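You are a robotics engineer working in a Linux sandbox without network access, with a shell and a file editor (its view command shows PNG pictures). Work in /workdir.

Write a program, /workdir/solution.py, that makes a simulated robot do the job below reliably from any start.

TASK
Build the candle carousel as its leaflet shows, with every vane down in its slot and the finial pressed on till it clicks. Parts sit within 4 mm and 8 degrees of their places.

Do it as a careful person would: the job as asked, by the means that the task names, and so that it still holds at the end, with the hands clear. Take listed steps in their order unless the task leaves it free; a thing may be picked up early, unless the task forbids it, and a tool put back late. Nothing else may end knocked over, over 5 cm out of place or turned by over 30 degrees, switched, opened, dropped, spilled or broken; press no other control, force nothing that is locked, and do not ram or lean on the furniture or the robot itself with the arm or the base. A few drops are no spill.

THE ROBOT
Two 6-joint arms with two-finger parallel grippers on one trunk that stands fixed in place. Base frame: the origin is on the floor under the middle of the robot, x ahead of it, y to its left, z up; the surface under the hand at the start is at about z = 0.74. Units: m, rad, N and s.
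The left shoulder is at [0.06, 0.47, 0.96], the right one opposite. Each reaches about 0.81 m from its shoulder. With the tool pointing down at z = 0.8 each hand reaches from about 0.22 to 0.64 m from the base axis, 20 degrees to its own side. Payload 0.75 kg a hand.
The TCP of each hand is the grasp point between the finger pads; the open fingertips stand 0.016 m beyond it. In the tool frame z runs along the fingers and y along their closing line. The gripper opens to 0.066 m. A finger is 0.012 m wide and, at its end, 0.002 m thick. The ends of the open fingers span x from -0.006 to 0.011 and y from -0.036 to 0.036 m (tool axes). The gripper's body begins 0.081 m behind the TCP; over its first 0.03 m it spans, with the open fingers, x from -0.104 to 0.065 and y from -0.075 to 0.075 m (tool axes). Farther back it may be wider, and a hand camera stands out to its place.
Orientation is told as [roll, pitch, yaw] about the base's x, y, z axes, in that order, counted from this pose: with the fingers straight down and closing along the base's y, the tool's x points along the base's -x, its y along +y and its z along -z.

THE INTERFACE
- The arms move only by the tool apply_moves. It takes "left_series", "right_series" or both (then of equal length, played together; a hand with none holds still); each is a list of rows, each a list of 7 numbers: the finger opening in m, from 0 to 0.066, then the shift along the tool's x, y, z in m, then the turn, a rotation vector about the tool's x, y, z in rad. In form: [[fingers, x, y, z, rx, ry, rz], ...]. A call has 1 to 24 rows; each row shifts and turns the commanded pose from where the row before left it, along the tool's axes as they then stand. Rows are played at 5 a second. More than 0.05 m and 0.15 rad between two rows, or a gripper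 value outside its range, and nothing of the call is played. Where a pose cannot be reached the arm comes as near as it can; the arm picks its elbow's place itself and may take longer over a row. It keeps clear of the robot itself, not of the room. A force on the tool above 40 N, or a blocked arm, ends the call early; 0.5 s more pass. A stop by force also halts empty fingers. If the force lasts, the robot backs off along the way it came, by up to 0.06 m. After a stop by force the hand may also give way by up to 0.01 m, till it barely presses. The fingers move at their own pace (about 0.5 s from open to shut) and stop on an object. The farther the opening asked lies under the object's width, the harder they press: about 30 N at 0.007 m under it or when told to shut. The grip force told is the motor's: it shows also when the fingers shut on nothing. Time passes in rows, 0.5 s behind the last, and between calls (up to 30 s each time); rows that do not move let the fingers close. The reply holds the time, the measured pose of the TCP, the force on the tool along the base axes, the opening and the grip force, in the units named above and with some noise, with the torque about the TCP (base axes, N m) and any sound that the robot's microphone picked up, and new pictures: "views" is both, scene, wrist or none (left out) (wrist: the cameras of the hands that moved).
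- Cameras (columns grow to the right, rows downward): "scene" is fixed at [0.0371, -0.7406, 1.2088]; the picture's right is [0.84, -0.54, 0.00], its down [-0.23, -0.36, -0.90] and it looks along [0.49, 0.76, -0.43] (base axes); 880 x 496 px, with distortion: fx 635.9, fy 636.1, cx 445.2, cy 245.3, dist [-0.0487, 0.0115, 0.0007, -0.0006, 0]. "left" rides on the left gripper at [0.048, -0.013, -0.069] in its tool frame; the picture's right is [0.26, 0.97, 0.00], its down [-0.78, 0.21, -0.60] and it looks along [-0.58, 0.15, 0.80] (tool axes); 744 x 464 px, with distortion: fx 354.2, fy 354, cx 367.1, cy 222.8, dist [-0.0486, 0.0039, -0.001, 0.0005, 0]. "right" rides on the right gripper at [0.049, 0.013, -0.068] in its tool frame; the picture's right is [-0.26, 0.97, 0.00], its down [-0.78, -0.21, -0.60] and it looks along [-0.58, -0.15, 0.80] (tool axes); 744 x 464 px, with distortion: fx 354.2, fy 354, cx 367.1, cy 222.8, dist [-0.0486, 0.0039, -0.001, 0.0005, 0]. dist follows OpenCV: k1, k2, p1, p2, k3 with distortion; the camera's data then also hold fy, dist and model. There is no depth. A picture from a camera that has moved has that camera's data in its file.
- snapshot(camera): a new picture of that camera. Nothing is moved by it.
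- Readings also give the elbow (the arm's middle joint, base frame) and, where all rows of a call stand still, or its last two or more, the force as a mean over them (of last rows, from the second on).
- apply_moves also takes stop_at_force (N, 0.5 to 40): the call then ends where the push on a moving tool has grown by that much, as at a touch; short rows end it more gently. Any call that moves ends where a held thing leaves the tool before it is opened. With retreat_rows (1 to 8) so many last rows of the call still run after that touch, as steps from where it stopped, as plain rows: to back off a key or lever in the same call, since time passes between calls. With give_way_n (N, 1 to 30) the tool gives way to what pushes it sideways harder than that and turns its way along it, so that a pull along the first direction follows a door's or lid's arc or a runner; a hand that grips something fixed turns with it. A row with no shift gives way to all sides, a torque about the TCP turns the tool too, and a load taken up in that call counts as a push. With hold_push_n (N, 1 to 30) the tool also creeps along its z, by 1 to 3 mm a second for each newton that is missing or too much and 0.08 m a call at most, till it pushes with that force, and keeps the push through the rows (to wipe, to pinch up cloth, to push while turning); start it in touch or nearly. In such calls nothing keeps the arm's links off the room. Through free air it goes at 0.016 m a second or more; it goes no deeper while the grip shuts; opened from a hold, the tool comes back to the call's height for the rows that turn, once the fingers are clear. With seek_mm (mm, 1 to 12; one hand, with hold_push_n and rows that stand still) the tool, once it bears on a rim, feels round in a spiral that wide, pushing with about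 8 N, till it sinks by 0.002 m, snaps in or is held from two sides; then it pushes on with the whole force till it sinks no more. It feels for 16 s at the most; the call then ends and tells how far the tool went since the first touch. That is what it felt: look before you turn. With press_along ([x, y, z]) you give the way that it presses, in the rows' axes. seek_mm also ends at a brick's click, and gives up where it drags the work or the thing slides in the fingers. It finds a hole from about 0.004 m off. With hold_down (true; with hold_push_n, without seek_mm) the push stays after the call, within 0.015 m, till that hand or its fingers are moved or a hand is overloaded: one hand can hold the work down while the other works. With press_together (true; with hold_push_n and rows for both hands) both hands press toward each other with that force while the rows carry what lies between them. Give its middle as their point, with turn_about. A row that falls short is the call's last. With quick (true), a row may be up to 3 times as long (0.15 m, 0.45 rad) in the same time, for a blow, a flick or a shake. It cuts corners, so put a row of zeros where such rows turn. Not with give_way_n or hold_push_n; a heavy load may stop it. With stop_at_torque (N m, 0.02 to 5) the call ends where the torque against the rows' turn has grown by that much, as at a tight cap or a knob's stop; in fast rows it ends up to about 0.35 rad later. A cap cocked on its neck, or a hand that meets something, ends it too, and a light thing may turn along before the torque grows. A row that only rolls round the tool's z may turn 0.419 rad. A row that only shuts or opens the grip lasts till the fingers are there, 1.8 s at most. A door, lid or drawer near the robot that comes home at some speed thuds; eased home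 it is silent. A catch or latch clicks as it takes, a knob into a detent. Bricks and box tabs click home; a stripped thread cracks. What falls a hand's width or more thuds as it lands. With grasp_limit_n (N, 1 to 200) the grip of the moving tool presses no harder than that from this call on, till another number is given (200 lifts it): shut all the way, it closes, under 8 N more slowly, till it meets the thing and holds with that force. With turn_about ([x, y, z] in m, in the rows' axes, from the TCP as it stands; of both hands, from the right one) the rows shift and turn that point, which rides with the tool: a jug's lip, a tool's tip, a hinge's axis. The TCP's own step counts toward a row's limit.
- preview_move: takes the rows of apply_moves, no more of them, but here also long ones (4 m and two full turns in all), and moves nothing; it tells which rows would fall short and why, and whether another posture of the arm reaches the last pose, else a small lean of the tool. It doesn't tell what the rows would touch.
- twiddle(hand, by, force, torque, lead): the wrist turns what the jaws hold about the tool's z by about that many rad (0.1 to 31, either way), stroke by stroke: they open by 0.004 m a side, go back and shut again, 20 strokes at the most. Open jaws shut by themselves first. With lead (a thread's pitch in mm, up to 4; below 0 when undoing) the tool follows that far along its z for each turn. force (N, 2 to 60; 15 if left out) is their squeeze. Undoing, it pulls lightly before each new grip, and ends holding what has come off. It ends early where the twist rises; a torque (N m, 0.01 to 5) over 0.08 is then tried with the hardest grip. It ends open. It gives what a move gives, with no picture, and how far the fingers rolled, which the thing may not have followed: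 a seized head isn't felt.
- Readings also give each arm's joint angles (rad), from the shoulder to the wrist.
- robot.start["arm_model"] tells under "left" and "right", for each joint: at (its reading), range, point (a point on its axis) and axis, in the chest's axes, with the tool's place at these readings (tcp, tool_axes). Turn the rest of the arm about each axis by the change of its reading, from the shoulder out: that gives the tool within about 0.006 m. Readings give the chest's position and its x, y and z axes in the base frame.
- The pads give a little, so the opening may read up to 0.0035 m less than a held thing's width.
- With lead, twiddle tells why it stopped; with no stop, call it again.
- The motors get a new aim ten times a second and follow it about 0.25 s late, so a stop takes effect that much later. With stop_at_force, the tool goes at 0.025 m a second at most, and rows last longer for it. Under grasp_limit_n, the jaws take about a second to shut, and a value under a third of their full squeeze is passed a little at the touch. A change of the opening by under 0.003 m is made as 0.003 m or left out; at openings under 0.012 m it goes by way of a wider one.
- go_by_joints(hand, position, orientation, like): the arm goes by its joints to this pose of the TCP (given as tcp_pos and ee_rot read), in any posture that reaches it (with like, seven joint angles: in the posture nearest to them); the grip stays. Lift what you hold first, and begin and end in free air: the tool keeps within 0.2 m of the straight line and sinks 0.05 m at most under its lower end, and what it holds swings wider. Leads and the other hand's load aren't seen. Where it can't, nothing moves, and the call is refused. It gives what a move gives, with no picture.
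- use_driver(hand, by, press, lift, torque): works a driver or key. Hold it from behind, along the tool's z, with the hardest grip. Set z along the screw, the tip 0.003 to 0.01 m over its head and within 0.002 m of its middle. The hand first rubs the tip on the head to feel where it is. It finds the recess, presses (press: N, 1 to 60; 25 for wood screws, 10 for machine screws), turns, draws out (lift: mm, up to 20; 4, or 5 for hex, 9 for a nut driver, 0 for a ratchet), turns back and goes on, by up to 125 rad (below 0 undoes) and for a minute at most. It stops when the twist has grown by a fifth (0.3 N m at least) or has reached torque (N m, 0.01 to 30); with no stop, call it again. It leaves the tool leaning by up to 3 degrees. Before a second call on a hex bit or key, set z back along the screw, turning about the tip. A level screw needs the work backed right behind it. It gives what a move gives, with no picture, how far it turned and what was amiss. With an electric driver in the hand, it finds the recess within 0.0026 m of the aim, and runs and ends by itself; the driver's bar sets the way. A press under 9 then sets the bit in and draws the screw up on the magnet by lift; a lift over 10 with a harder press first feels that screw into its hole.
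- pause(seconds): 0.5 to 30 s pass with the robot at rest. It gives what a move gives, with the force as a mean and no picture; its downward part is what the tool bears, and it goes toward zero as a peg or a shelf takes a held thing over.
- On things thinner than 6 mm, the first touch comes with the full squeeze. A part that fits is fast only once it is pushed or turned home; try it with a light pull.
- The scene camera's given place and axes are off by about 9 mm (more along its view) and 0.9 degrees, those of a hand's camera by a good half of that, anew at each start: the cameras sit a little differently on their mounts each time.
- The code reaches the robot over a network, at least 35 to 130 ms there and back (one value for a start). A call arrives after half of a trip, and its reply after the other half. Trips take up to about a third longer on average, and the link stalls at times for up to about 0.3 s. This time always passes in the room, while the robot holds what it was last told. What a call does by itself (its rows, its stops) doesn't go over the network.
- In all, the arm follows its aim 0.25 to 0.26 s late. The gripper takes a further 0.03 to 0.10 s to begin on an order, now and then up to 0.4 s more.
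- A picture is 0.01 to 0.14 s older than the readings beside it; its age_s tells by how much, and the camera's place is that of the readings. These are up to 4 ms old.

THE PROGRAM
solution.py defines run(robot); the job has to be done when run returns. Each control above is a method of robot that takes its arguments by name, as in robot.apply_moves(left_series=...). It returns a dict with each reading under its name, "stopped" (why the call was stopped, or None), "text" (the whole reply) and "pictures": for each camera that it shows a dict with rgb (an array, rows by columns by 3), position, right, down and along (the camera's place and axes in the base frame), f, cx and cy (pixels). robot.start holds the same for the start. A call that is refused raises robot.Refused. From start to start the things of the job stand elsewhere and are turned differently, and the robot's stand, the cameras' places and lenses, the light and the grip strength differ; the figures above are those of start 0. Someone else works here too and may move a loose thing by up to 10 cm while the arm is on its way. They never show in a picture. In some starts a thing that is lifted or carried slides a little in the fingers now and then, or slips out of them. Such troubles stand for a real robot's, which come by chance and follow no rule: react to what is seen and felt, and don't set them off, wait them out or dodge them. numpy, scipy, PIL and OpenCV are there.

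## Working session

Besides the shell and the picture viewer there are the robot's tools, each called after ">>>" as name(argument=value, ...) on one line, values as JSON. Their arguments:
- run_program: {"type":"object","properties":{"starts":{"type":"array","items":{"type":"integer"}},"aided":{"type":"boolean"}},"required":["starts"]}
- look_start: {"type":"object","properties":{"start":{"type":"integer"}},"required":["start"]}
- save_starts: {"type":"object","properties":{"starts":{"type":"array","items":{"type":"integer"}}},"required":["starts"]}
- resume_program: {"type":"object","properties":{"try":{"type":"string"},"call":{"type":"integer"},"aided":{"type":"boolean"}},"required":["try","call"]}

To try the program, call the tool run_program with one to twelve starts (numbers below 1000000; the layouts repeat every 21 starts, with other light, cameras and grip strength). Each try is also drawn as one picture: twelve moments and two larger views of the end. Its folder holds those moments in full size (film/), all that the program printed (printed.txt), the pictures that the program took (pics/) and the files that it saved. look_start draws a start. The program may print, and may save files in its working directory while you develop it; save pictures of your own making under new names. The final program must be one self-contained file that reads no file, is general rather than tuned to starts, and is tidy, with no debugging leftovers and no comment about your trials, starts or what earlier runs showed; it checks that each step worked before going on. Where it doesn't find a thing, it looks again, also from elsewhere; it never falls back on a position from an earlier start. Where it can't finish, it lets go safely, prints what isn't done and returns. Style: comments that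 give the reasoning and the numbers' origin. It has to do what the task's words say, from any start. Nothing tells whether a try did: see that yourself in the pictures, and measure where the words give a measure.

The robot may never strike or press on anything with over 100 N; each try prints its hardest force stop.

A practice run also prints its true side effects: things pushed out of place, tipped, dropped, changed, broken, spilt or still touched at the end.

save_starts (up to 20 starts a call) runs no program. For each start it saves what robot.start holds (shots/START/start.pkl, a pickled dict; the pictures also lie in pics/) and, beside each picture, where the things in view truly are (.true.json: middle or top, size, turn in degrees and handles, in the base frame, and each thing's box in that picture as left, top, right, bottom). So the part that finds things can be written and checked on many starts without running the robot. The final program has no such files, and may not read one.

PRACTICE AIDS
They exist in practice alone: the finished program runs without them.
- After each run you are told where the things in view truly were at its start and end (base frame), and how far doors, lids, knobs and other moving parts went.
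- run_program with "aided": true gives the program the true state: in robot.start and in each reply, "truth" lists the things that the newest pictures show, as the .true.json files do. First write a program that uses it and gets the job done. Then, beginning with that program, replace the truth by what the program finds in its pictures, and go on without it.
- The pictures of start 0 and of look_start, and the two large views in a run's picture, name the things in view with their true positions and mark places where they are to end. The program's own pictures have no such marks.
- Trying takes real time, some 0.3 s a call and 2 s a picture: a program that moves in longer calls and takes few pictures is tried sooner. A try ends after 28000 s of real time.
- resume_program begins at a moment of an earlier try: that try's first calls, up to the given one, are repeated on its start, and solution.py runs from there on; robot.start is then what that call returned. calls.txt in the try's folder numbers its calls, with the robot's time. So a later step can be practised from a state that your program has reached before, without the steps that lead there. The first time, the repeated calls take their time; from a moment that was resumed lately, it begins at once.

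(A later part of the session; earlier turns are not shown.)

View /workdir/v/scenes0.png

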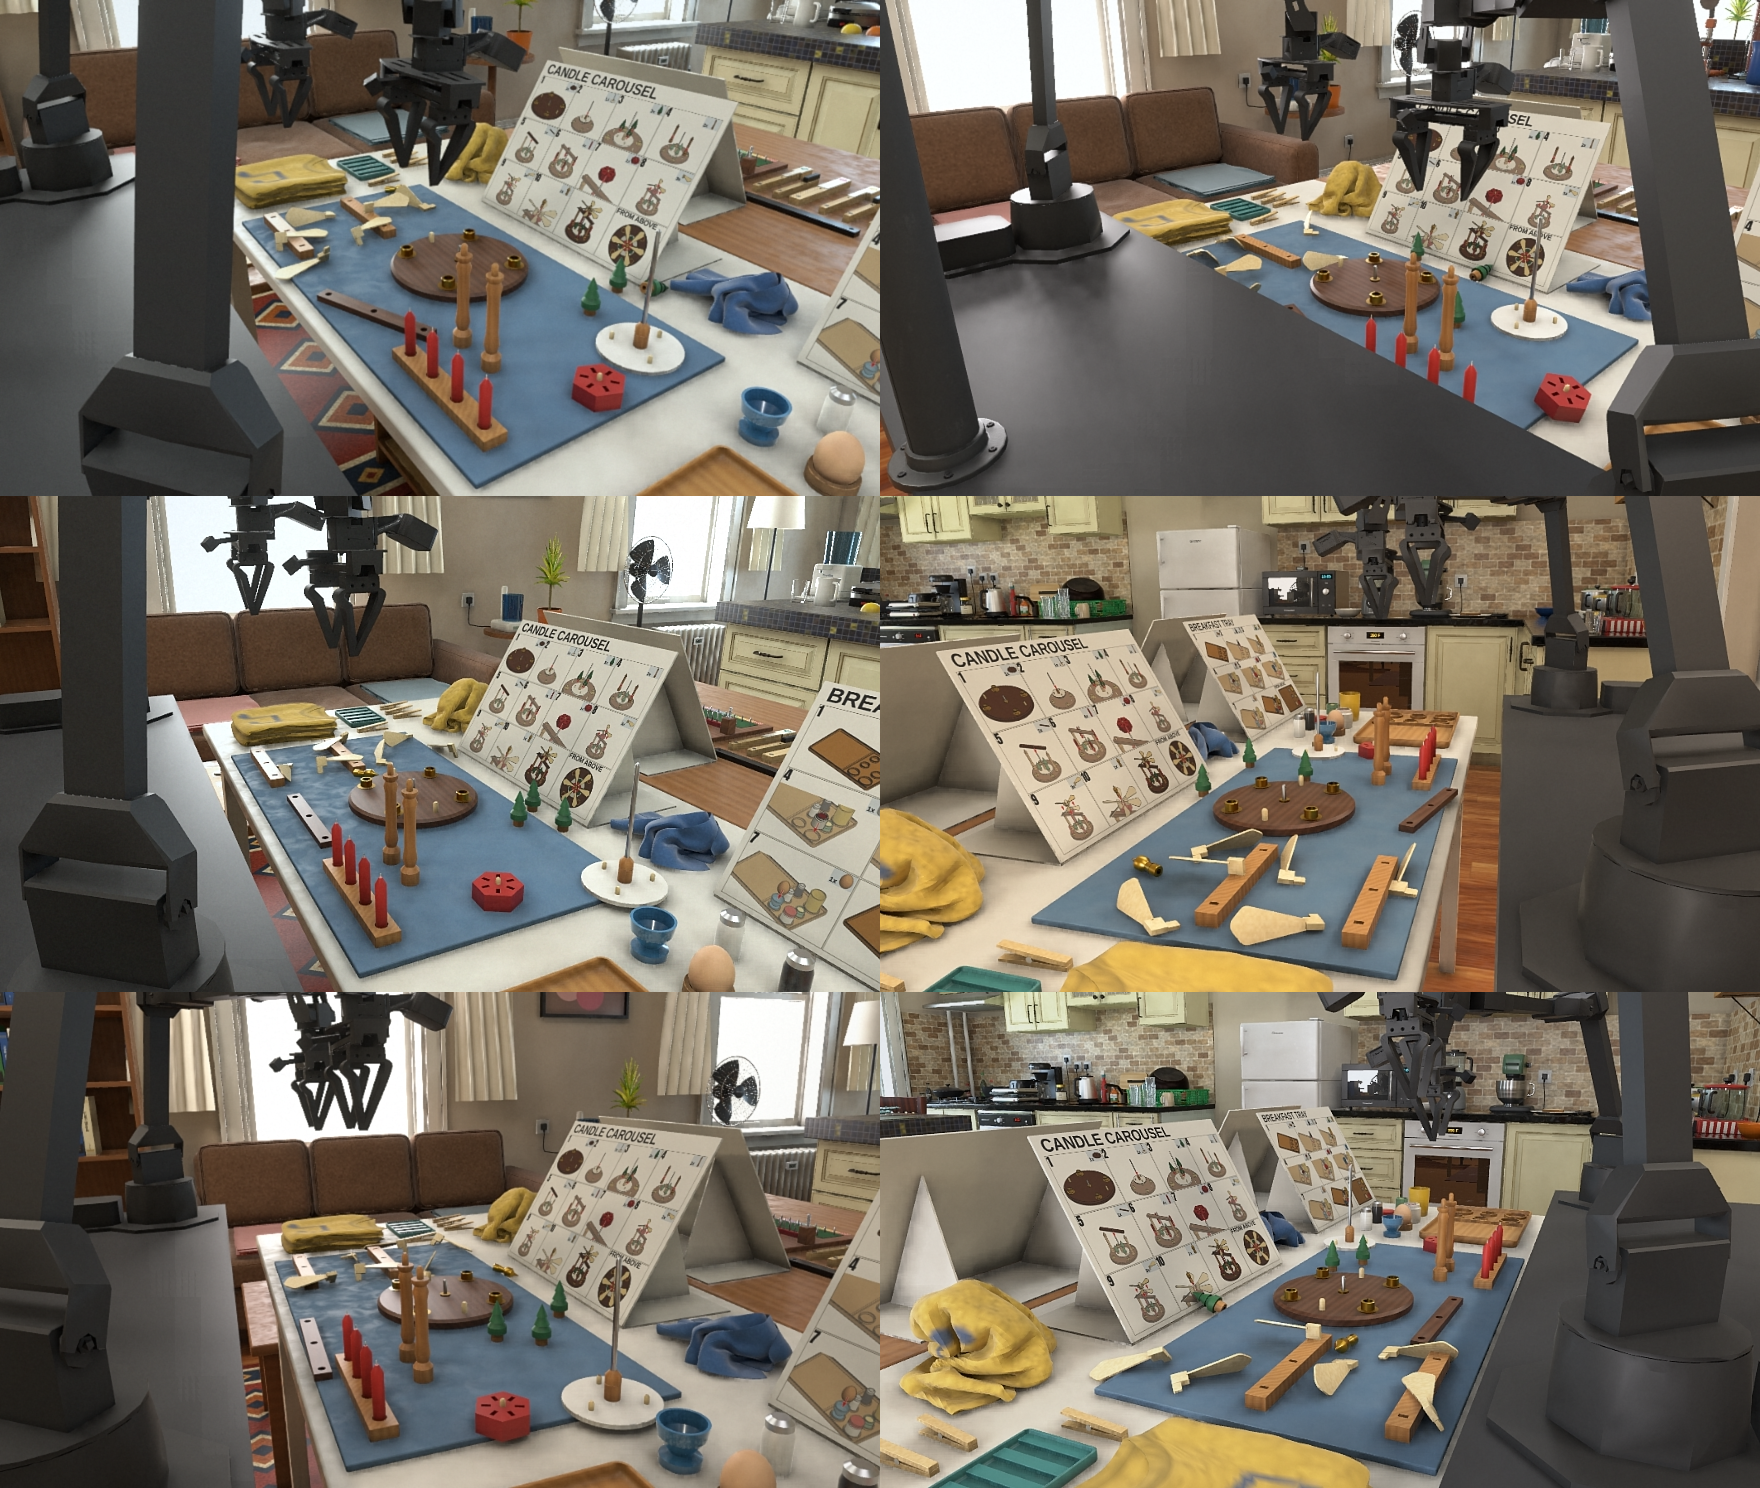

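View /workdir/v/scenes6.png

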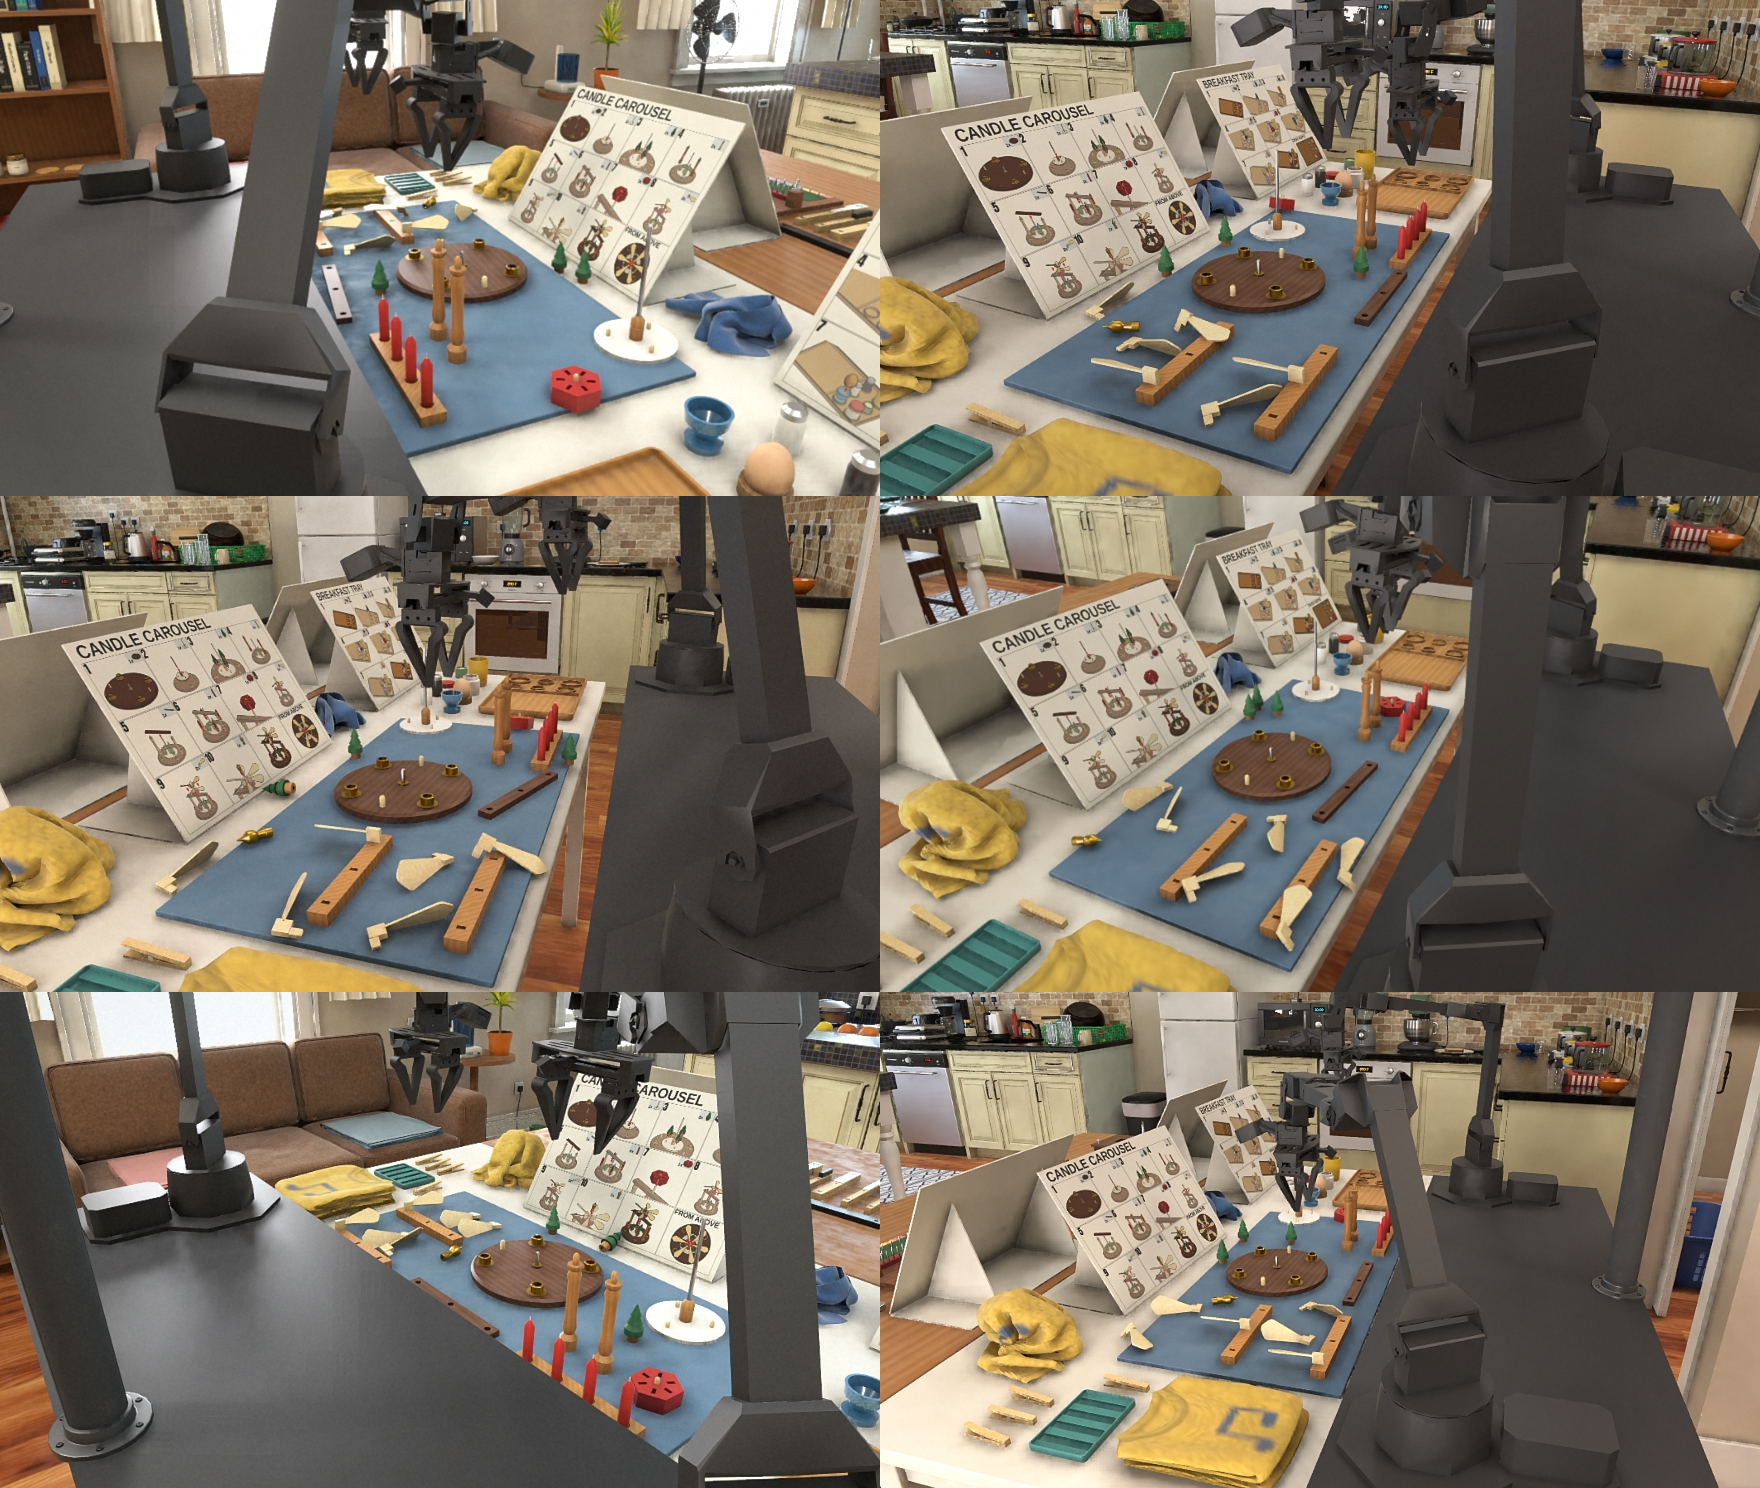

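View /workdir/v/scenes12.png

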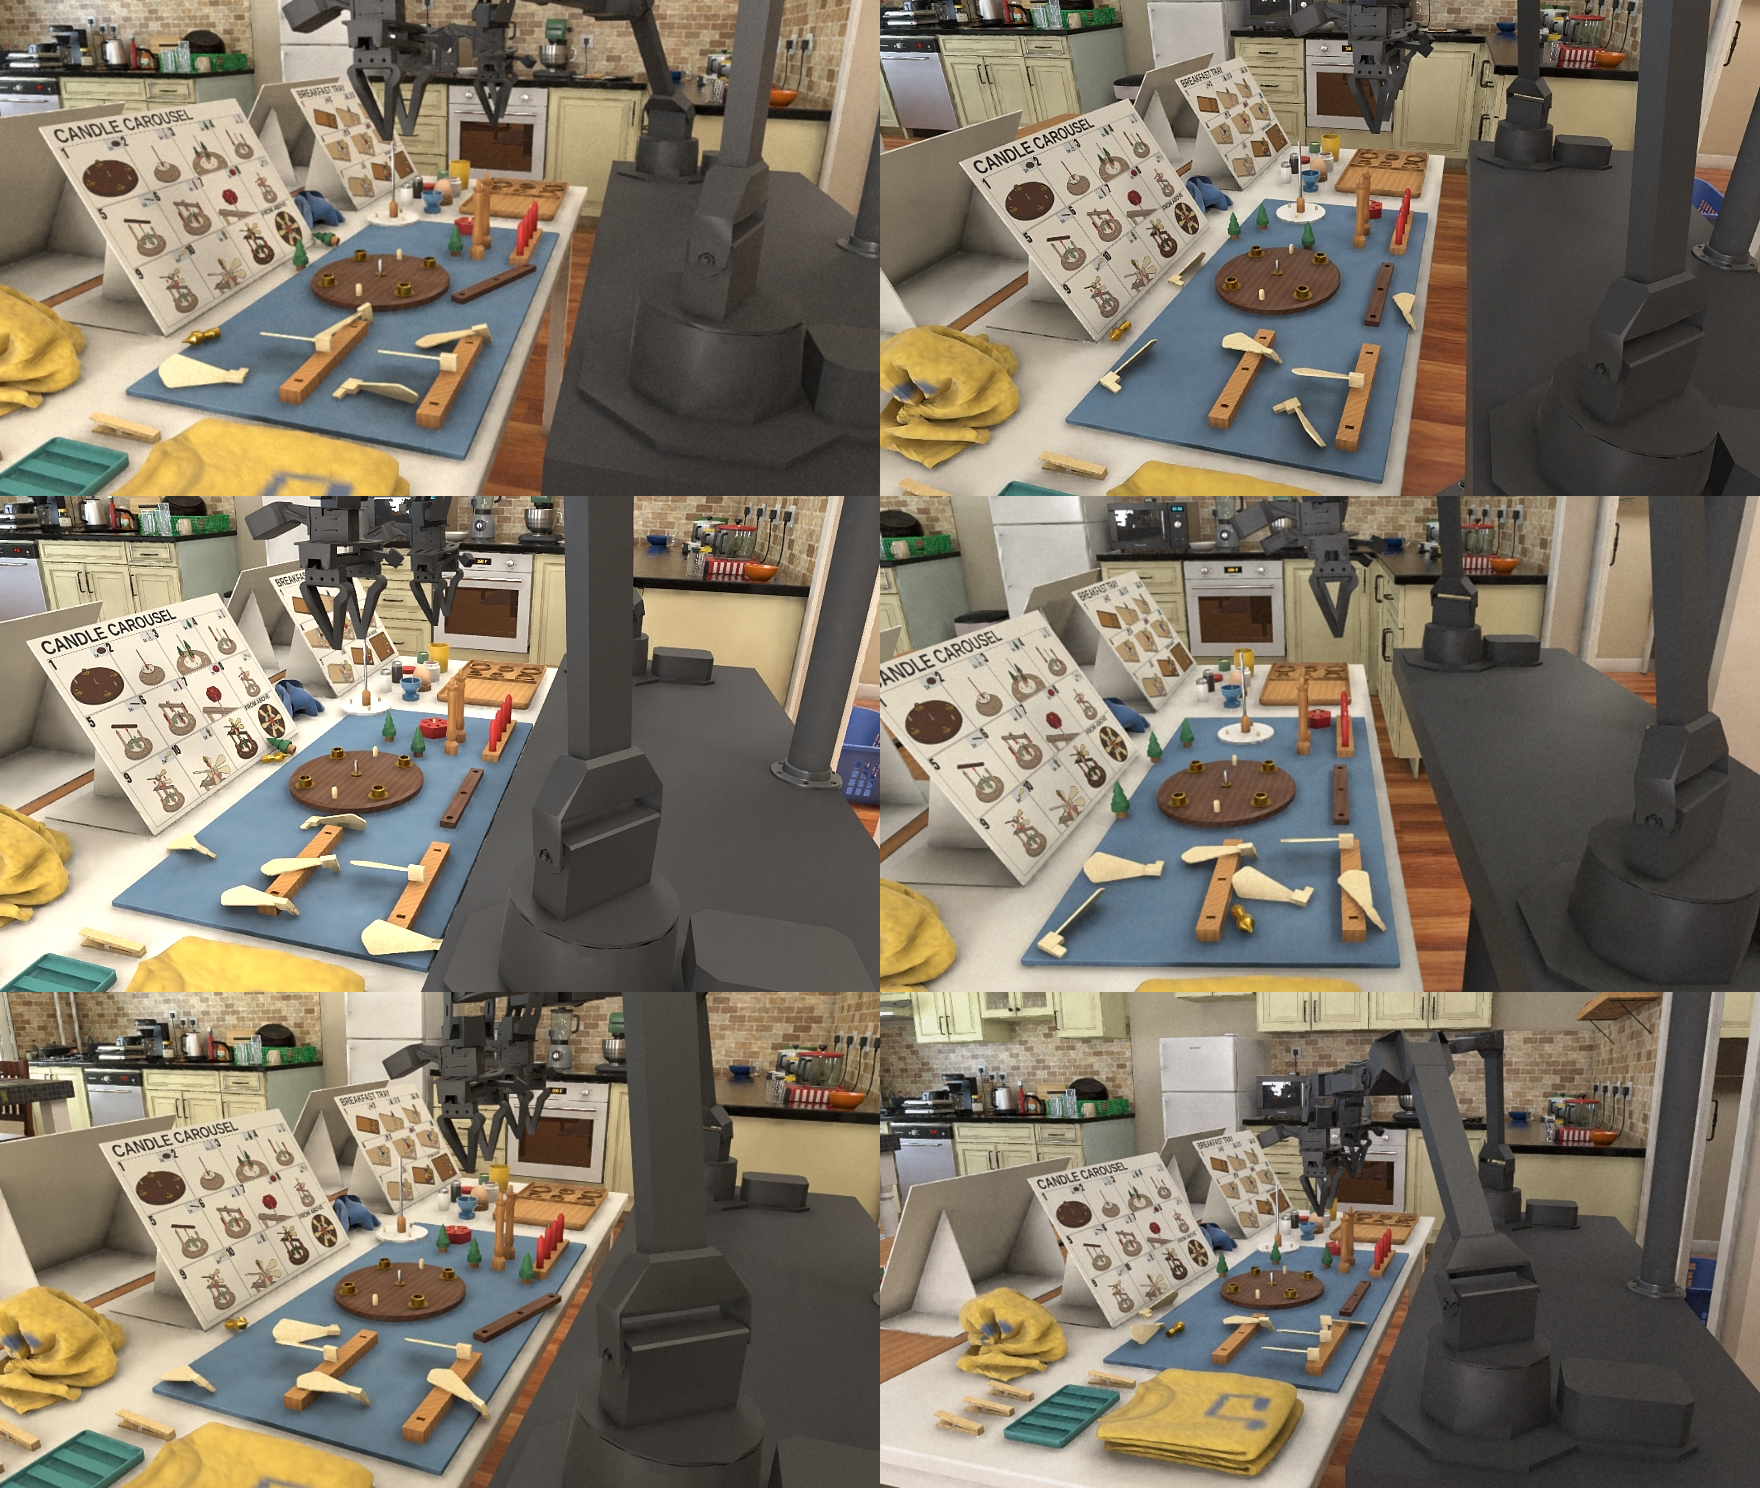

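```bash
cd /workdir; python3 - <<'E'
import json,pickle,numpy as np
for s in range(21):
    seen={}
    for c in ['scene','right','left']:
        for t in json.load(open(f'shots/{s}/pics/000_{c}.true.json'))['things']:
            seen[(t['name'],tuple(t['centre']))]=t
    d=pickle.load(open(f'shots/{s}/start.pkl','rb'))
    print('==',s,'L',d['left_tcp_pos'],'R',d['right_tcp_pos'],'chest',d['chest position'],'sh',d['arm_model']['left']['point'][1],d['arm_model']['right']['point'][1],'cam',d['pictures']['scene']['position'])
    by={}
    for k,t in seen.items():
        by.setdefault(t['name'].split()[-1],[]).append(t)
    o=[]
    for n,l in by.items():
        if n in('taper','post'): l=l[:1]
        o.append(n+':'+' '.join(f"({t['centre'][0]:.2f},{t['centre'][1]:.2f},{t['centre'][2]:.3f},t{t['tilt']})" for t in l))
    print('   ',' '.join(o))
E
```

```text
== 0 L [0.3294, 0.1299, 0.991] R [0.3816, -0.1712, 0.9898] chest [0.0002, -0.0001, 0.96] sh [0.06, 0.47, 0.0] [0.06, -0.47, 0.0] cam [ 0.0371 -0.7406  1.2088]
    platter:(0.61,-0.32,0.830,t0) tree:(0.75,-0.23,0.750,t106) (0.71,-0.19,0.768,t0) (0.62,-0.22,0.776,t0) post:(0.43,-0.19,0.818,t0) beam:(0.36,-0.07,0.753,t0) taper:(0.35,-0.19,0.784,t0) hub:(0.50,-0.36,0.763,t0) vane:(0.41,0.28,0.758,t83) (0.37,0.20,0.758,t29) (0.62,0.26,0.759,t90) (0.48,0.16,0.761,t31)
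== 1 L [0.3524, 0.2258, 1.013] R [0.3474, -0.0679, 0.9824] chest [-0.0001, 0.0, 0.9599] sh [0.06, 0.47, 0.0] [0.06, -0.47, 0.0] cam [-0.2553 -0.5248  1.184 ]
    platter:(0.52,-0.11,0.830,t0) tree:(0.62,0.05,0.755,t82) (0.61,0.18,0.768,t0) (0.43,-0.04,0.776,t0) post:(0.33,-0.04,0.818,t0) beam:(0.25,0.07,0.753,t0) taper:(0.25,-0.04,0.784,t0) hub:(0.36,-0.25,0.762,t14) vane:(0.24,0.22,0.758,t86) (0.30,0.43,0.758,t83) (0.29,0.31,0.767,t2) (0.37,0.45,0.758,t83)
== 2 L [0.267, 0.1148, 1.0758] R [0.3201, -0.1523, 1.0546] chest [-0.0001, -0.0, 0.9602] sh [0.06, 0.47, 0.0] [0.06, -0.47, 0.0] cam [ 0.0901 -0.8524  1.1703]
    platter:(0.62,-0.33,0.830,t0) tree:(0.66,-0.15,0.768,t0) (0.60,-0.12,0.776,t0) (0.66,-0.07,0.768,t0) post:(0.38,-0.14,0.818,t0) beam:(0.31,0.03,0.753,t0) taper:(0.30,-0.14,0.784,t0) hub:(0.46,-0.28,0.763,t0) vane:(0.45,0.34,0.759,t26) (0.32,0.24,0.759,t86) (0.43,0.23,0.761,t28) (0.59,0.34,0.758,t83)
== 3 L [0.2802, 0.0752, 1.0691] R [0.3967, -0.2283, 1.0352] chest [-0.0, -0.0002, 0.9601] sh [0.06, 0.47, 0.0] [0.06, -0.47, 0.0] cam [0.1827 0.8847 1.0649]
    platter:(0.53,-0.31,0.830,t0) tree:(0.65,-0.03,0.768,t0) (0.63,-0.18,0.776,t0) (0.50,-0.12,0.776,t0) post:(0.38,-0.14,0.818,t0) beam:(0.28,-0.02,0.753,t0) taper:(0.30,-0.14,0.784,t0) hub:(0.42,-0.32,0.763,t0) vane:(0.28,0.21,0.759,t90) (0.41,0.22,0.758,t83) (0.38,0.36,0.758,t83) (0.52,0.36,0.758,t83)
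== 4 L [0.3227, 0.1469, 1.0405] R [0.3318, -0.1238, 1.0529] chest [-0.0, 0.0001, 0.9599] sh [0.06, 0.47, 0.0] [0.06, -0.47, 0.0] cam [ 0.1717 -0.8607  1.0867]
    platter:(0.55,-0.33,0.830,t0) tree:(0.51,-0.13,0.776,t0) (0.63,-0.08,0.776,t0) (0.56,-0.16,0.776,t0) post:(0.38,-0.14,0.818,t0) beam:(0.27,-0.06,0.753,t0) taper:(0.30,-0.14,0.784,t0) hub:(0.42,-0.33,0.763,t0) vane:(0.40,0.32,0.758,t83) (0.62,0.36,0.750,t49) (0.43,0.21,0.761,t28) (0.48,0.37,0.757,t12)
== 5 L [0.3204, 0.1518, 1.0689] R [0.3433, -0.0858, 1.003] chest [-0.0, -0.0, 0.96] sh [0.06, 0.47, 0.0] [0.06, -0.47, 0.0] cam [0.1043 0.9344 1.0821]
    platter:(0.55,-0.25,0.830,t0) tree:(0.52,-0.07,0.776,t0) (0.48,-0.13,0.776,t0) (0.61,0.18,0.757,t70) post:(0.33,-0.09,0.818,t0) beam:(0.28,0.11,0.753,t0) taper:(0.25,-0.09,0.784,t0) hub:(0.38,-0.28,0.763,t0) vane:(0.36,0.33,0.758,t83) (0.24,0.35,0.761,t35) (0.28,0.24,0.759,t90) (0.48,0.38,0.758,t83)
== 6 L [0.332, 0.2548, 1.0416] R [0.3496, -0.0539, 0.9873] chest [-0.0, -0.0, 0.9599] sh [0.06, 0.47, 0.0] [0.06, -0.47, 0.0] cam [ 0.0596 -0.7487  1.1704]
    platter:(0.56,-0.20,0.830,t0) tree:(0.30,0.07,0.776,t0) (0.60,0.04,0.768,t0) (0.61,-0.01,0.768,t0) post:(0.33,-0.09,0.818,t0) beam:(0.23,0.09,0.753,t0) taper:(0.25,-0.09,0.784,t0) hub:(0.42,-0.27,0.763,t0) vane:(0.28,0.40,0.761,t31) (0.29,0.33,0.767,t2) (0.33,0.23,0.758,t83) (0.56,0.34,0.760,t96)
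== 7 L [0.3147, 0.1616, 1.0339] R [0.2772, -0.0845, 0.9619] chest [-0.0001, 0.0001, 0.96] sh [0.06, 0.47, 0.0] [0.06, -0.47, 0.0] cam [0.0548 0.8416 1.1735]
    platter:(0.57,-0.20,0.830,t0) tree:(0.65,0.05,0.768,t0) (0.35,-0.07,0.776,t0) (0.62,-0.10,0.776,t0) post:(0.38,-0.14,0.818,t0) beam:(0.29,-0.00,0.753,t0) taper:(0.30,-0.14,0.784,t0) hub:(0.63,-0.34,0.762,t16) vane:(0.34,0.34,0.759,t86) (0.34,0.28,0.767,t2) (0.51,0.28,0.759,t88) (0.49,0.35,0.767,t2)
== 8 L [0.3814, 0.1718, 0.9839] R [0.2752, -0.092, 1.0614] chest [0.0, 0.0001, 0.9601] sh [0.06, 0.47, 0.0] [0.06, -0.47, 0.0] cam [0.1649 0.8546 1.1439]
    platter:(0.57,-0.30,0.830,t0) tree:(0.63,-0.09,0.776,t0) (0.26,-0.17,0.776,t0) (0.68,0.07,0.751,t98) post:(0.38,-0.14,0.818,t0) beam:(0.31,-0.01,0.753,t0) taper:(0.30,-0.14,0.784,t0) hub:(0.38,-0.35,0.761,t12) vane:(0.35,0.35,0.759,t90) (0.38,0.24,0.758,t83) (0.29,0.19,0.756,t35) (0.48,0.35,0.758,t83)
== 9 L [0.2609, 0.1269, 1.0742] R [0.3303, -0.126, 1.0025] chest [0.0, -0.0002, 0.96] sh [0.06, 0.47, 0.0] [0.06, -0.47, 0.0] cam [0.0415 0.7868 1.2902]
    platter:(0.56,-0.30,0.830,t0) tree:(0.63,-0.16,0.776,t0) (0.58,-0.16,0.776,t0) (0.62,-0.12,0.776,t0) post:(0.38,-0.14,0.818,t0) beam:(0.34,0.04,0.753,t0) taper:(0.30,-0.14,0.784,t0) hub:(0.37,-0.27,0.763,t0) vane:(0.29,0.33,0.761,t31) (0.26,0.20,0.752,t51) (0.39,0.20,0.758,t83) (0.63,0.20,0.758,t83)
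== 10 L [0.3405, 0.2436, 1.0197] R [0.3482, -0.0634, 1.0306] chest [0.0, -0.0001, 0.9602] sh [0.06, 0.47, 0.0] [0.06, -0.47, 0.0] cam [-0.2111 -0.5323  1.231 ]
    platter:(0.50,-0.15,0.830,t0) tree:(0.63,0.08,0.757,t71) (0.58,0.18,0.776,t0) (0.41,-0.13,0.776,t0) post:(0.33,-0.09,0.818,t0) beam:(0.26,0.08,0.753,t0) taper:(0.25,-0.09,0.784,t0) hub:(0.33,-0.23,0.763,t0) vane:(0.29,0.40,0.767,t2) (0.31,0.33,0.758,t79) (0.33,0.29,0.758,t83) (0.44,0.40,0.767,t2)
== 11 L [0.3525, 0.0351, 0.9605] R [0.3735, -0.3327, 1.0902] chest [0.0, -0.0001, 0.9598] sh [0.06, 0.47, 0.0] [0.06, -0.47, 0.0] cam [0.0365 1.0675 1.3187]
    platter:(0.50,-0.41,0.830,t0) tree:(0.46,-0.24,0.776,t0) (0.57,-0.22,0.776,t0) (0.57,-0.10,0.776,t0) post:(0.33,-0.24,0.818,t0) beam:(0.26,-0.07,0.753,t0) taper:(0.25,-0.24,0.784,t0) hub:(0.38,-0.43,0.763,t0) vane:(0.29,0.25,0.767,t2) (0.34,0.17,0.758,t83) (0.30,0.07,0.759,t88) (0.57,0.13,0.758,t83) (0.44,0.18,0.767,t2)
== 12 L [0.3796, 0.3356, 1.0236] R [0.351, -0.0447, 0.9976] chest [-0.0002, -0.0001, 0.9601] sh [0.06, 0.47, 0.0] [0.06, -0.47, 0.0] cam [0.1446 0.9722 1.1078]
    platter:(0.60,-0.23,0.830,t0) tree:(0.65,0.09,0.768,t0) (0.67,-0.04,0.755,t79) (0.42,-0.04,0.776,t0) post:(0.38,-0.04,0.818,t0) beam:(0.32,0.08,0.753,t0) taper:(0.30,-0.04,0.784,t0) hub:(0.43,-0.19,0.763,t0) vane:(0.37,0.44,0.758,t83) (0.34,0.38,0.767,t2) (0.33,0.29,0.754,t28) (0.57,0.46,0.758,t83)
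== 13 L [0.3209, 0.1507, 1.0558] R [0.3254, -0.1398, 1.0454] chest [0.0001, -0.0001, 0.96] sh [0.06, 0.47, 0.0] [0.06, -0.47, 0.0] cam [0.224  0.8635 1.2166]
    platter:(0.53,-0.22,0.830,t0) tree:(0.47,-0.06,0.776,t0) (0.59,-0.13,0.776,t0) (0.62,-0.07,0.776,t0) post:(0.38,-0.09,0.818,t0) beam:(0.31,0.08,0.753,t0) taper:(0.30,-0.09,0.784,t0) hub:(0.38,-0.25,0.763,t0) vane:(0.36,0.40,0.758,t83) (0.34,0.33,0.767,t2) (0.27,0.12,0.750,t34) (0.60,0.35,0.758,t83)
== 14 L [0.3604, 0.2129, 1.0378] R [0.3406, -0.0959, 1.0067] chest [-0.0001, -0.0001, 0.9601] sh [0.06, 0.47, 0.0] [0.06, -0.47, 0.0] cam [0.061  0.8711 1.1897]
    platter:(0.57,-0.33,0.830,t0) tree:(0.63,-0.07,0.757,t71) (0.45,-0.16,0.776,t0) (0.38,-0.11,0.776,t0) post:(0.33,-0.14,0.818,t0) beam:(0.26,0.03,0.753,t0) taper:(0.25,-0.14,0.784,t0) hub:(0.38,-0.22,0.763,t0) vane:(0.24,0.37,0.755,t64) (0.29,0.28,0.767,t2) (0.40,0.29,0.760,t26) (0.57,0.27,0.750,t45)
== 15 L [0.3224, 0.1467, 1.0403] R [0.3263, -0.1369, 1.0005] chest [-0.0001, -0.0, 0.9599] sh [0.06, 0.47, 0.0] [0.06, -0.47, 0.0] cam [0.3123 0.8846 1.1669]
    platter:(0.49,-0.23,0.830,t0) tree:(0.64,-0.10,0.776,t0) (0.63,0.10,0.776,t0) (0.59,-0.17,0.776,t0) post:(0.38,-0.14,0.818,t0) beam:(0.31,0.03,0.753,t0) taper:(0.30,-0.14,0.784,t0) hub:(0.36,-0.29,0.763,t0) vane:(0.29,0.31,0.762,t35) (0.40,0.29,0.759,t90) (0.34,0.21,0.767,t2) (0.58,0.24,0.758,t83)
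== 16 L [0.3285, 0.1309, 1.007] R [0.3358, -0.1124, 1.0046] chest [0.0, 0.0, 0.96] sh [0.06, 0.47, 0.0] [0.06, -0.47, 0.0] cam [0.0566 0.873  1.158 ]
    platter:(0.62,-0.25,0.830,t0) tree:(0.31,-0.10,0.776,t0) (0.50,-0.18,0.776,t0) (0.42,-0.13,0.776,t0) post:(0.38,-0.14,0.818,t0) beam:(0.28,0.04,0.753,t0) taper:(0.30,-0.14,0.784,t0) hub:(0.51,-0.26,0.763,t0) vane:(0.42,0.33,0.761,t31) (0.29,0.28,0.758,t27) (0.34,0.21,0.767,t2) (0.60,0.37,0.752,t37)
== 17 L [0.3513, 0.0422, 0.9604] R [0.3524, -0.2256, 0.9852] chest [-0.0001, -0.0004, 0.9599] sh [0.06, 0.47, 0.0] [0.06, -0.47, 0.0] cam [0.068  1.0888 1.1803]
    platter:(0.59,-0.40,0.830,t0) tree:(0.63,-0.14,0.776,t0) (0.55,-0.26,0.776,t0) (0.42,-0.27,0.776,t0) post:(0.38,-0.24,0.818,t0) beam:(0.31,-0.07,0.753,t0) taper:(0.30,-0.24,0.784,t0) hub:(0.43,-0.40,0.763,t0) vane:(0.34,0.25,0.767,t2) (0.34,0.18,0.767,t2) (0.30,0.09,0.757,t48) (0.46,0.13,0.759,t30)
== 18 L [0.3895, 0.1497, 0.9618] R [0.374, -0.1867, 1.0145] chest [0.0001, -0.0, 0.9601] sh [0.06, 0.47, 0.0] [0.06, -0.47, 0.0] cam [0.0835 0.8702 1.0951]
    platter:(0.57,-0.28,0.830,t0) tree:(0.66,-0.05,0.768,t0) (0.26,-0.07,0.776,t0) (0.49,-0.18,0.776,t0) post:(0.38,-0.14,0.818,t0) beam:(0.29,0.09,0.753,t0) taper:(0.30,-0.14,0.784,t0) hub:(0.36,-0.36,0.760,t11) vane:(0.34,0.35,0.767,t2) (0.29,0.27,0.758,t31) (0.34,0.21,0.767,t2) (0.55,0.42,0.751,t149)
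== 19 L [0.4307, 0.3562, 1.001] R [0.3425, -0.0897, 1.0099] chest [-0.0, -0.0003, 0.9599] sh [0.06, 0.47, 0.0] [0.06, -0.47, 0.0] cam [ 0.2412 -0.7359  1.0837]
    platter:(0.66,-0.18,0.830,t0) tree:(0.32,0.01,0.776,t0) (0.48,-0.07,0.776,t0) (0.70,0.25,0.768,t0) post:(0.43,-0.04,0.818,t0) beam:(0.36,0.17,0.753,t0) taper:(0.35,-0.04,0.784,t0) hub:(0.51,-0.20,0.763,t0) vane:(0.41,0.45,0.758,t83) (0.37,0.36,0.758,t30) (0.39,0.31,0.767,t2) (0.54,0.45,0.767,t2)
== 20 L [0.342, 0.0924, 1.0028] R [0.3816, -0.1711, 0.9923] chest [0.0001, 0.0002, 0.9602] sh [0.06, 0.47, 0.0] [0.06, -0.47, 0.0] cam [0.0523 0.8152 1.1898]
    platter:(0.62,-0.30,0.830,t0) tree:(0.54,-0.17,0.776,t0) (0.63,0.06,0.776,t0) (0.51,-0.23,0.776,t0) post:(0.38,-0.19,0.818,t0) beam:(0.29,-0.04,0.753,t0) taper:(0.30,-0.19,0.784,t0) hub:(0.45,-0.30,0.763,t0) vane:(0.34,0.31,0.757,t12) (0.34,0.23,0.767,t2) (0.31,0.13,0.758,t83) (0.53,0.31,0.758,t83)
```

```bash
cd /workdir; cat > solution.py <<'E'
import numpy as np, os, sys, time
from scipy.spatial.transform import Rotation as Rot
D=np.diag([-1.,1,-1])
def rot_of(rpy): return Rot.from_euler('xyz',rpy).as_matrix()@D
def run(robot):
    print(os.getcwd(), sys.version, os.listdir('.'), __file__ if '__file__' in globals() else None, os.path.exists('/workdir/v'))
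    print([a for a in dir(robot) if not a.startswith('__')])
    st={'r':robot.start}
    cmd={h:(np.array(robot.start[h+'_tcp_pos']),rot_of(robot.start[h+'_ee_rot'])) for h in('left','right')}
    def go(h,p,R,g=0.066,views='wrist'):
        p0,R0=cmd[h]; p=np.array(p,float)
        rv=Rot.from_matrix(R0.T@R).as_rotvec()
        n=int(max(1,np.ceil(np.linalg.norm(p-p0)/0.03),np.ceil(np.linalg.norm(rv)/0.12)))
        rows=[];Rc=R0
        for i in range(n):
            rows.append([g,*(Rc.T@(p-p0)/n),*(rv/n)]); Rc=Rc@Rot.from_rotvec(rv/n).as_matrix()
        rows.append([g,0,0,0,0,0,0])
        while rows:
            a,rows=rows[:24],rows[24:]
            r=robot.apply_moves(**{h+'_series':[[float(x) for x in q] for q in a]},views=views if not rows else 'none')
        cmd[h]=(p,R); print('goal',p,Rot.from_matrix(R@D).as_euler('xyz')); print(r['text'])
        return r
    # leaflet
    go('right',[0.35,-0.3,1.05],rot_of([0,0,0]),views='none')
    for p in ([0.58,0.05,0.98],[0.62,-0.05,0.96],[0.60,0.05,0.90],[0.60,-0.05,0.90]):
        go('left',p,rot_of([0,-0.7,-0.25]))
    go('left',[0.45,0.0,0.95],rot_of([0,0,0]))
    go('left',[0.5,0.0,0.85],rot_of([0,0,0]))
    go('left',[0.4,0.25,0.85],rot_of([0,0,0]))
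    go('left',[0.52,0.25,0.82],rot_of([0,0,0]))
    go('left',[0.35,0.2,0.80],rot_of([0,0,0]),g=0.0,views='both')
E
```

```text
(no output)
```

>>> run_program(starts=[0], aided=true)

```text
start 0: the program ran to its end; ended at 20 s after 10 calls; force stops 0; side effects: none; picture: runs/003_start0/film.png
truly, at the start (base frame, m): carousel platter middle [0.608, -0.32, 0.83], turned -90.0 degrees; wooden tree middle [0.75, -0.226, 0.75], turned 83.0 degrees; wooden tree middle [0.708, -0.189, 0.768], turned 179.0 degrees; wooden tree middle [0.617, -0.223, 0.776], turned -132.0 degrees; turned post middle [0.428, -0.19, 0.818], turned -90.0 degrees; turned post middle [0.428, -0.25, 0.818], turned -90.0 degrees; cross beam middle [0.363, -0.074, 0.753], turned 114.0 degrees; small taper middle [0.353, -0.19, 0.784], turned -90.0 degrees; small taper middle [0.353, -0.24, 0.784], turned -90.0 degrees; small taper middle [0.353, -0.29, 0.784], turned -90.0 degrees; small taper middle [0.353, -0.34, 0.784], turned -90.0 degrees; rotor hub middle [0.499, -0.356, 0.763], turned -172.0 degrees; rotor vane middle [0.414, 0.285, 0.758], turned 176.0 degrees; rotor vane middle [0.367, 0.197, 0.758], turned 0.0 degrees; rotor vane middle [0.618, 0.255, 0.759], turned 101.0 degrees; rotor vane middle [0.482, 0.163, 0.761], turned 21.0 degrees
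truly, at the end (base frame, m): carousel platter middle [0.608, -0.32, 0.83], turned -90.0 degrees; wooden tree middle [0.75, -0.226, 0.75], turned 83.0 degrees; wooden tree middle [0.708, -0.189, 0.768], turned 179.0 degrees; wooden tree middle [0.617, -0.223, 0.776], turned -132.0 degrees; turned post middle [0.428, -0.19, 0.818], turned -90.0 degrees; turned post middle [0.428, -0.25, 0.818], turned -90.0 degrees; cross beam middle [0.363, -0.074, 0.753], turned 114.0 degrees; small taper middle [0.353, -0.19, 0.784], turned -90.0 degrees; small taper middle [0.353, -0.24, 0.784], turned -90.0 degrees; small taper middle [0.353, -0.29, 0.784], turned -90.0 degrees; small taper middle [0.353, -0.34, 0.784], turned -90.0 degrees; rotor hub middle [0.499, -0.356, 0.763], turned -172.0 degrees; rotor vane middle [0.414, 0.285, 0.758], turned 176.0 degrees; rotor vane middle [0.367, 0.197, 0.758], turned 0.0 degrees; rotor vane middle [0.618, 0.255, 0.759], turned 101.0 degrees; rotor vane middle [0.482, 0.163, 0.761], turned 21.0 degrees
ion: [0.0002, -0.0001, 0.96]
chest axes: [[1.0, 0.0, 0.0], [0.0, 1.0, 0.0], [0.0, 0.0, 1.0]]
goal [0.4  0.25 0.85] [0. 0. 0.]
t: 15.6
left_tcp_pos: [0.3706, 0.3211, 0.8571]
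left_ee_rot: [0.002, 0.017, 0.0]
left_ft_force: [11.8, -6.2, -2.3]
left_wrist_torque: [0.21, 0.33, -0.04]
left_opening: 0.0661
left_grasp_force: 0.1
left_joint angles: [0.443, 0.185, 0.0, 2.059, 0.007, 0.916, 0.438]
left_elbow: [0.1631, 0.4209, 1.2439]
right_tcp_pos: [0.3514, -0.2994, 1.047]
right_ee_rot: [-0.004, 0.012, -0.002]
right_ft_force: [5.4, 3.3, 1.0]
right_wrist_torque: [0.02, -0.11, -0.02]
right_opening: 0.0661
right_grasp_force: 0.0
right_joint angles: [0.527, -0.063, 0.0, 1.688, 0.003, 1.531, 0.527]
right_elbow: [0.0952, -0.4489, 1.263]
left joints allow a turn about the tool's z of: [3.491, -2.618]
chest position: [0.0002, -0.0001, 0.96]
chest axes: [[1.0, 0.0, 0.0], [0.0, 1.0, 0.0], [0.0, 0.0, 1.0]]
goal [0.52 0.25 0.82] [0. 0. 0.]
t: 17.5
left_tcp_pos: [0.4889, 0.3203, 0.8352]
left_ee_rot: [-0.009, -0.002, 0.0]
left_ft_force: [-13.6, 4.7, 0.2]
left_wrist_torque: [-0.08, -0.38, -0.02]
left_opening: 0.0661
left_grasp_force: 0.2
left_joint angles: [0.332, 0.51, 0.0, 1.616, 0.009, 1.012, 0.326]
left_elbow: [0.2471, 0.405, 1.1929]
right_tcp_pos: [0.3513, -0.2995, 1.0471]
right_ee_rot: [-0.004, 0.012, -0.002]
right_ft_force: [5.3, 3.4, 0.0]
right_wrist_torque: [0.03, -0.13, -0.06]
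right_opening: 0.0661
right_grasp_force: 0.0
right_joint angles: [0.527, -0.063, 0.0, 1.688, 0.003, 1.531, 0.527]
right_elbow: [0.095, -0.45, 1.2628]
left joints allow a turn about the tool's z of: [3.316, -2.618]
chest position: [0.0002, -0.0001, 0.96]
chest axes: [[1.0, 0.0, 0.0], [0.0, 1.0, 0.0], [0.0, 0.0, 1.0]]
goal [0.35 0.2  0.8 ] [0. 0. 0.]
t: 19.5
left_tcp_pos: [0.3213, 0.2722, 0.8093]
left_ee_rot: [0.002, 0.013, 0.002]
left_ft_force: [11.2, -5.7, -4.9]
left_wrist_torque: [0.18, 0.31, -0.01]
left_opening: 0.0
left_grasp_force: 22.2
left_joint angles: [0.644, 0.255, 0.0, 2.171, 0.01, 0.728, 0.637]
left_elbow: [0.166, 0.3899, 1.2348]
right_tcp_pos: [0.3512, -0.2996, 1.0472]
right_ee_rot: [-0.004, 0.012, -0.002]
right_ft_force: [5.4, 2.8, -0.1]
right_wrist_torque: [0.0, -0.12, 0.0]
right_opening: 0.0661
right_grasp_force: 0.1
right_joint angles: [0.527, -0.063, 0.0, 1.688, 0.005, 1.531, 0.527]
right_elbow: [0.095, -0.45, 1.2628]
left joints allow a turn about the tool's z of: [3.665, -2.443]
chest position: [0.0002, -0.0001, 0.96]
chest axes: [[1.0, 0.0, 0.0], [0.0, 1.0, 0.0], [0.0, 0.0, 1.0]]
```

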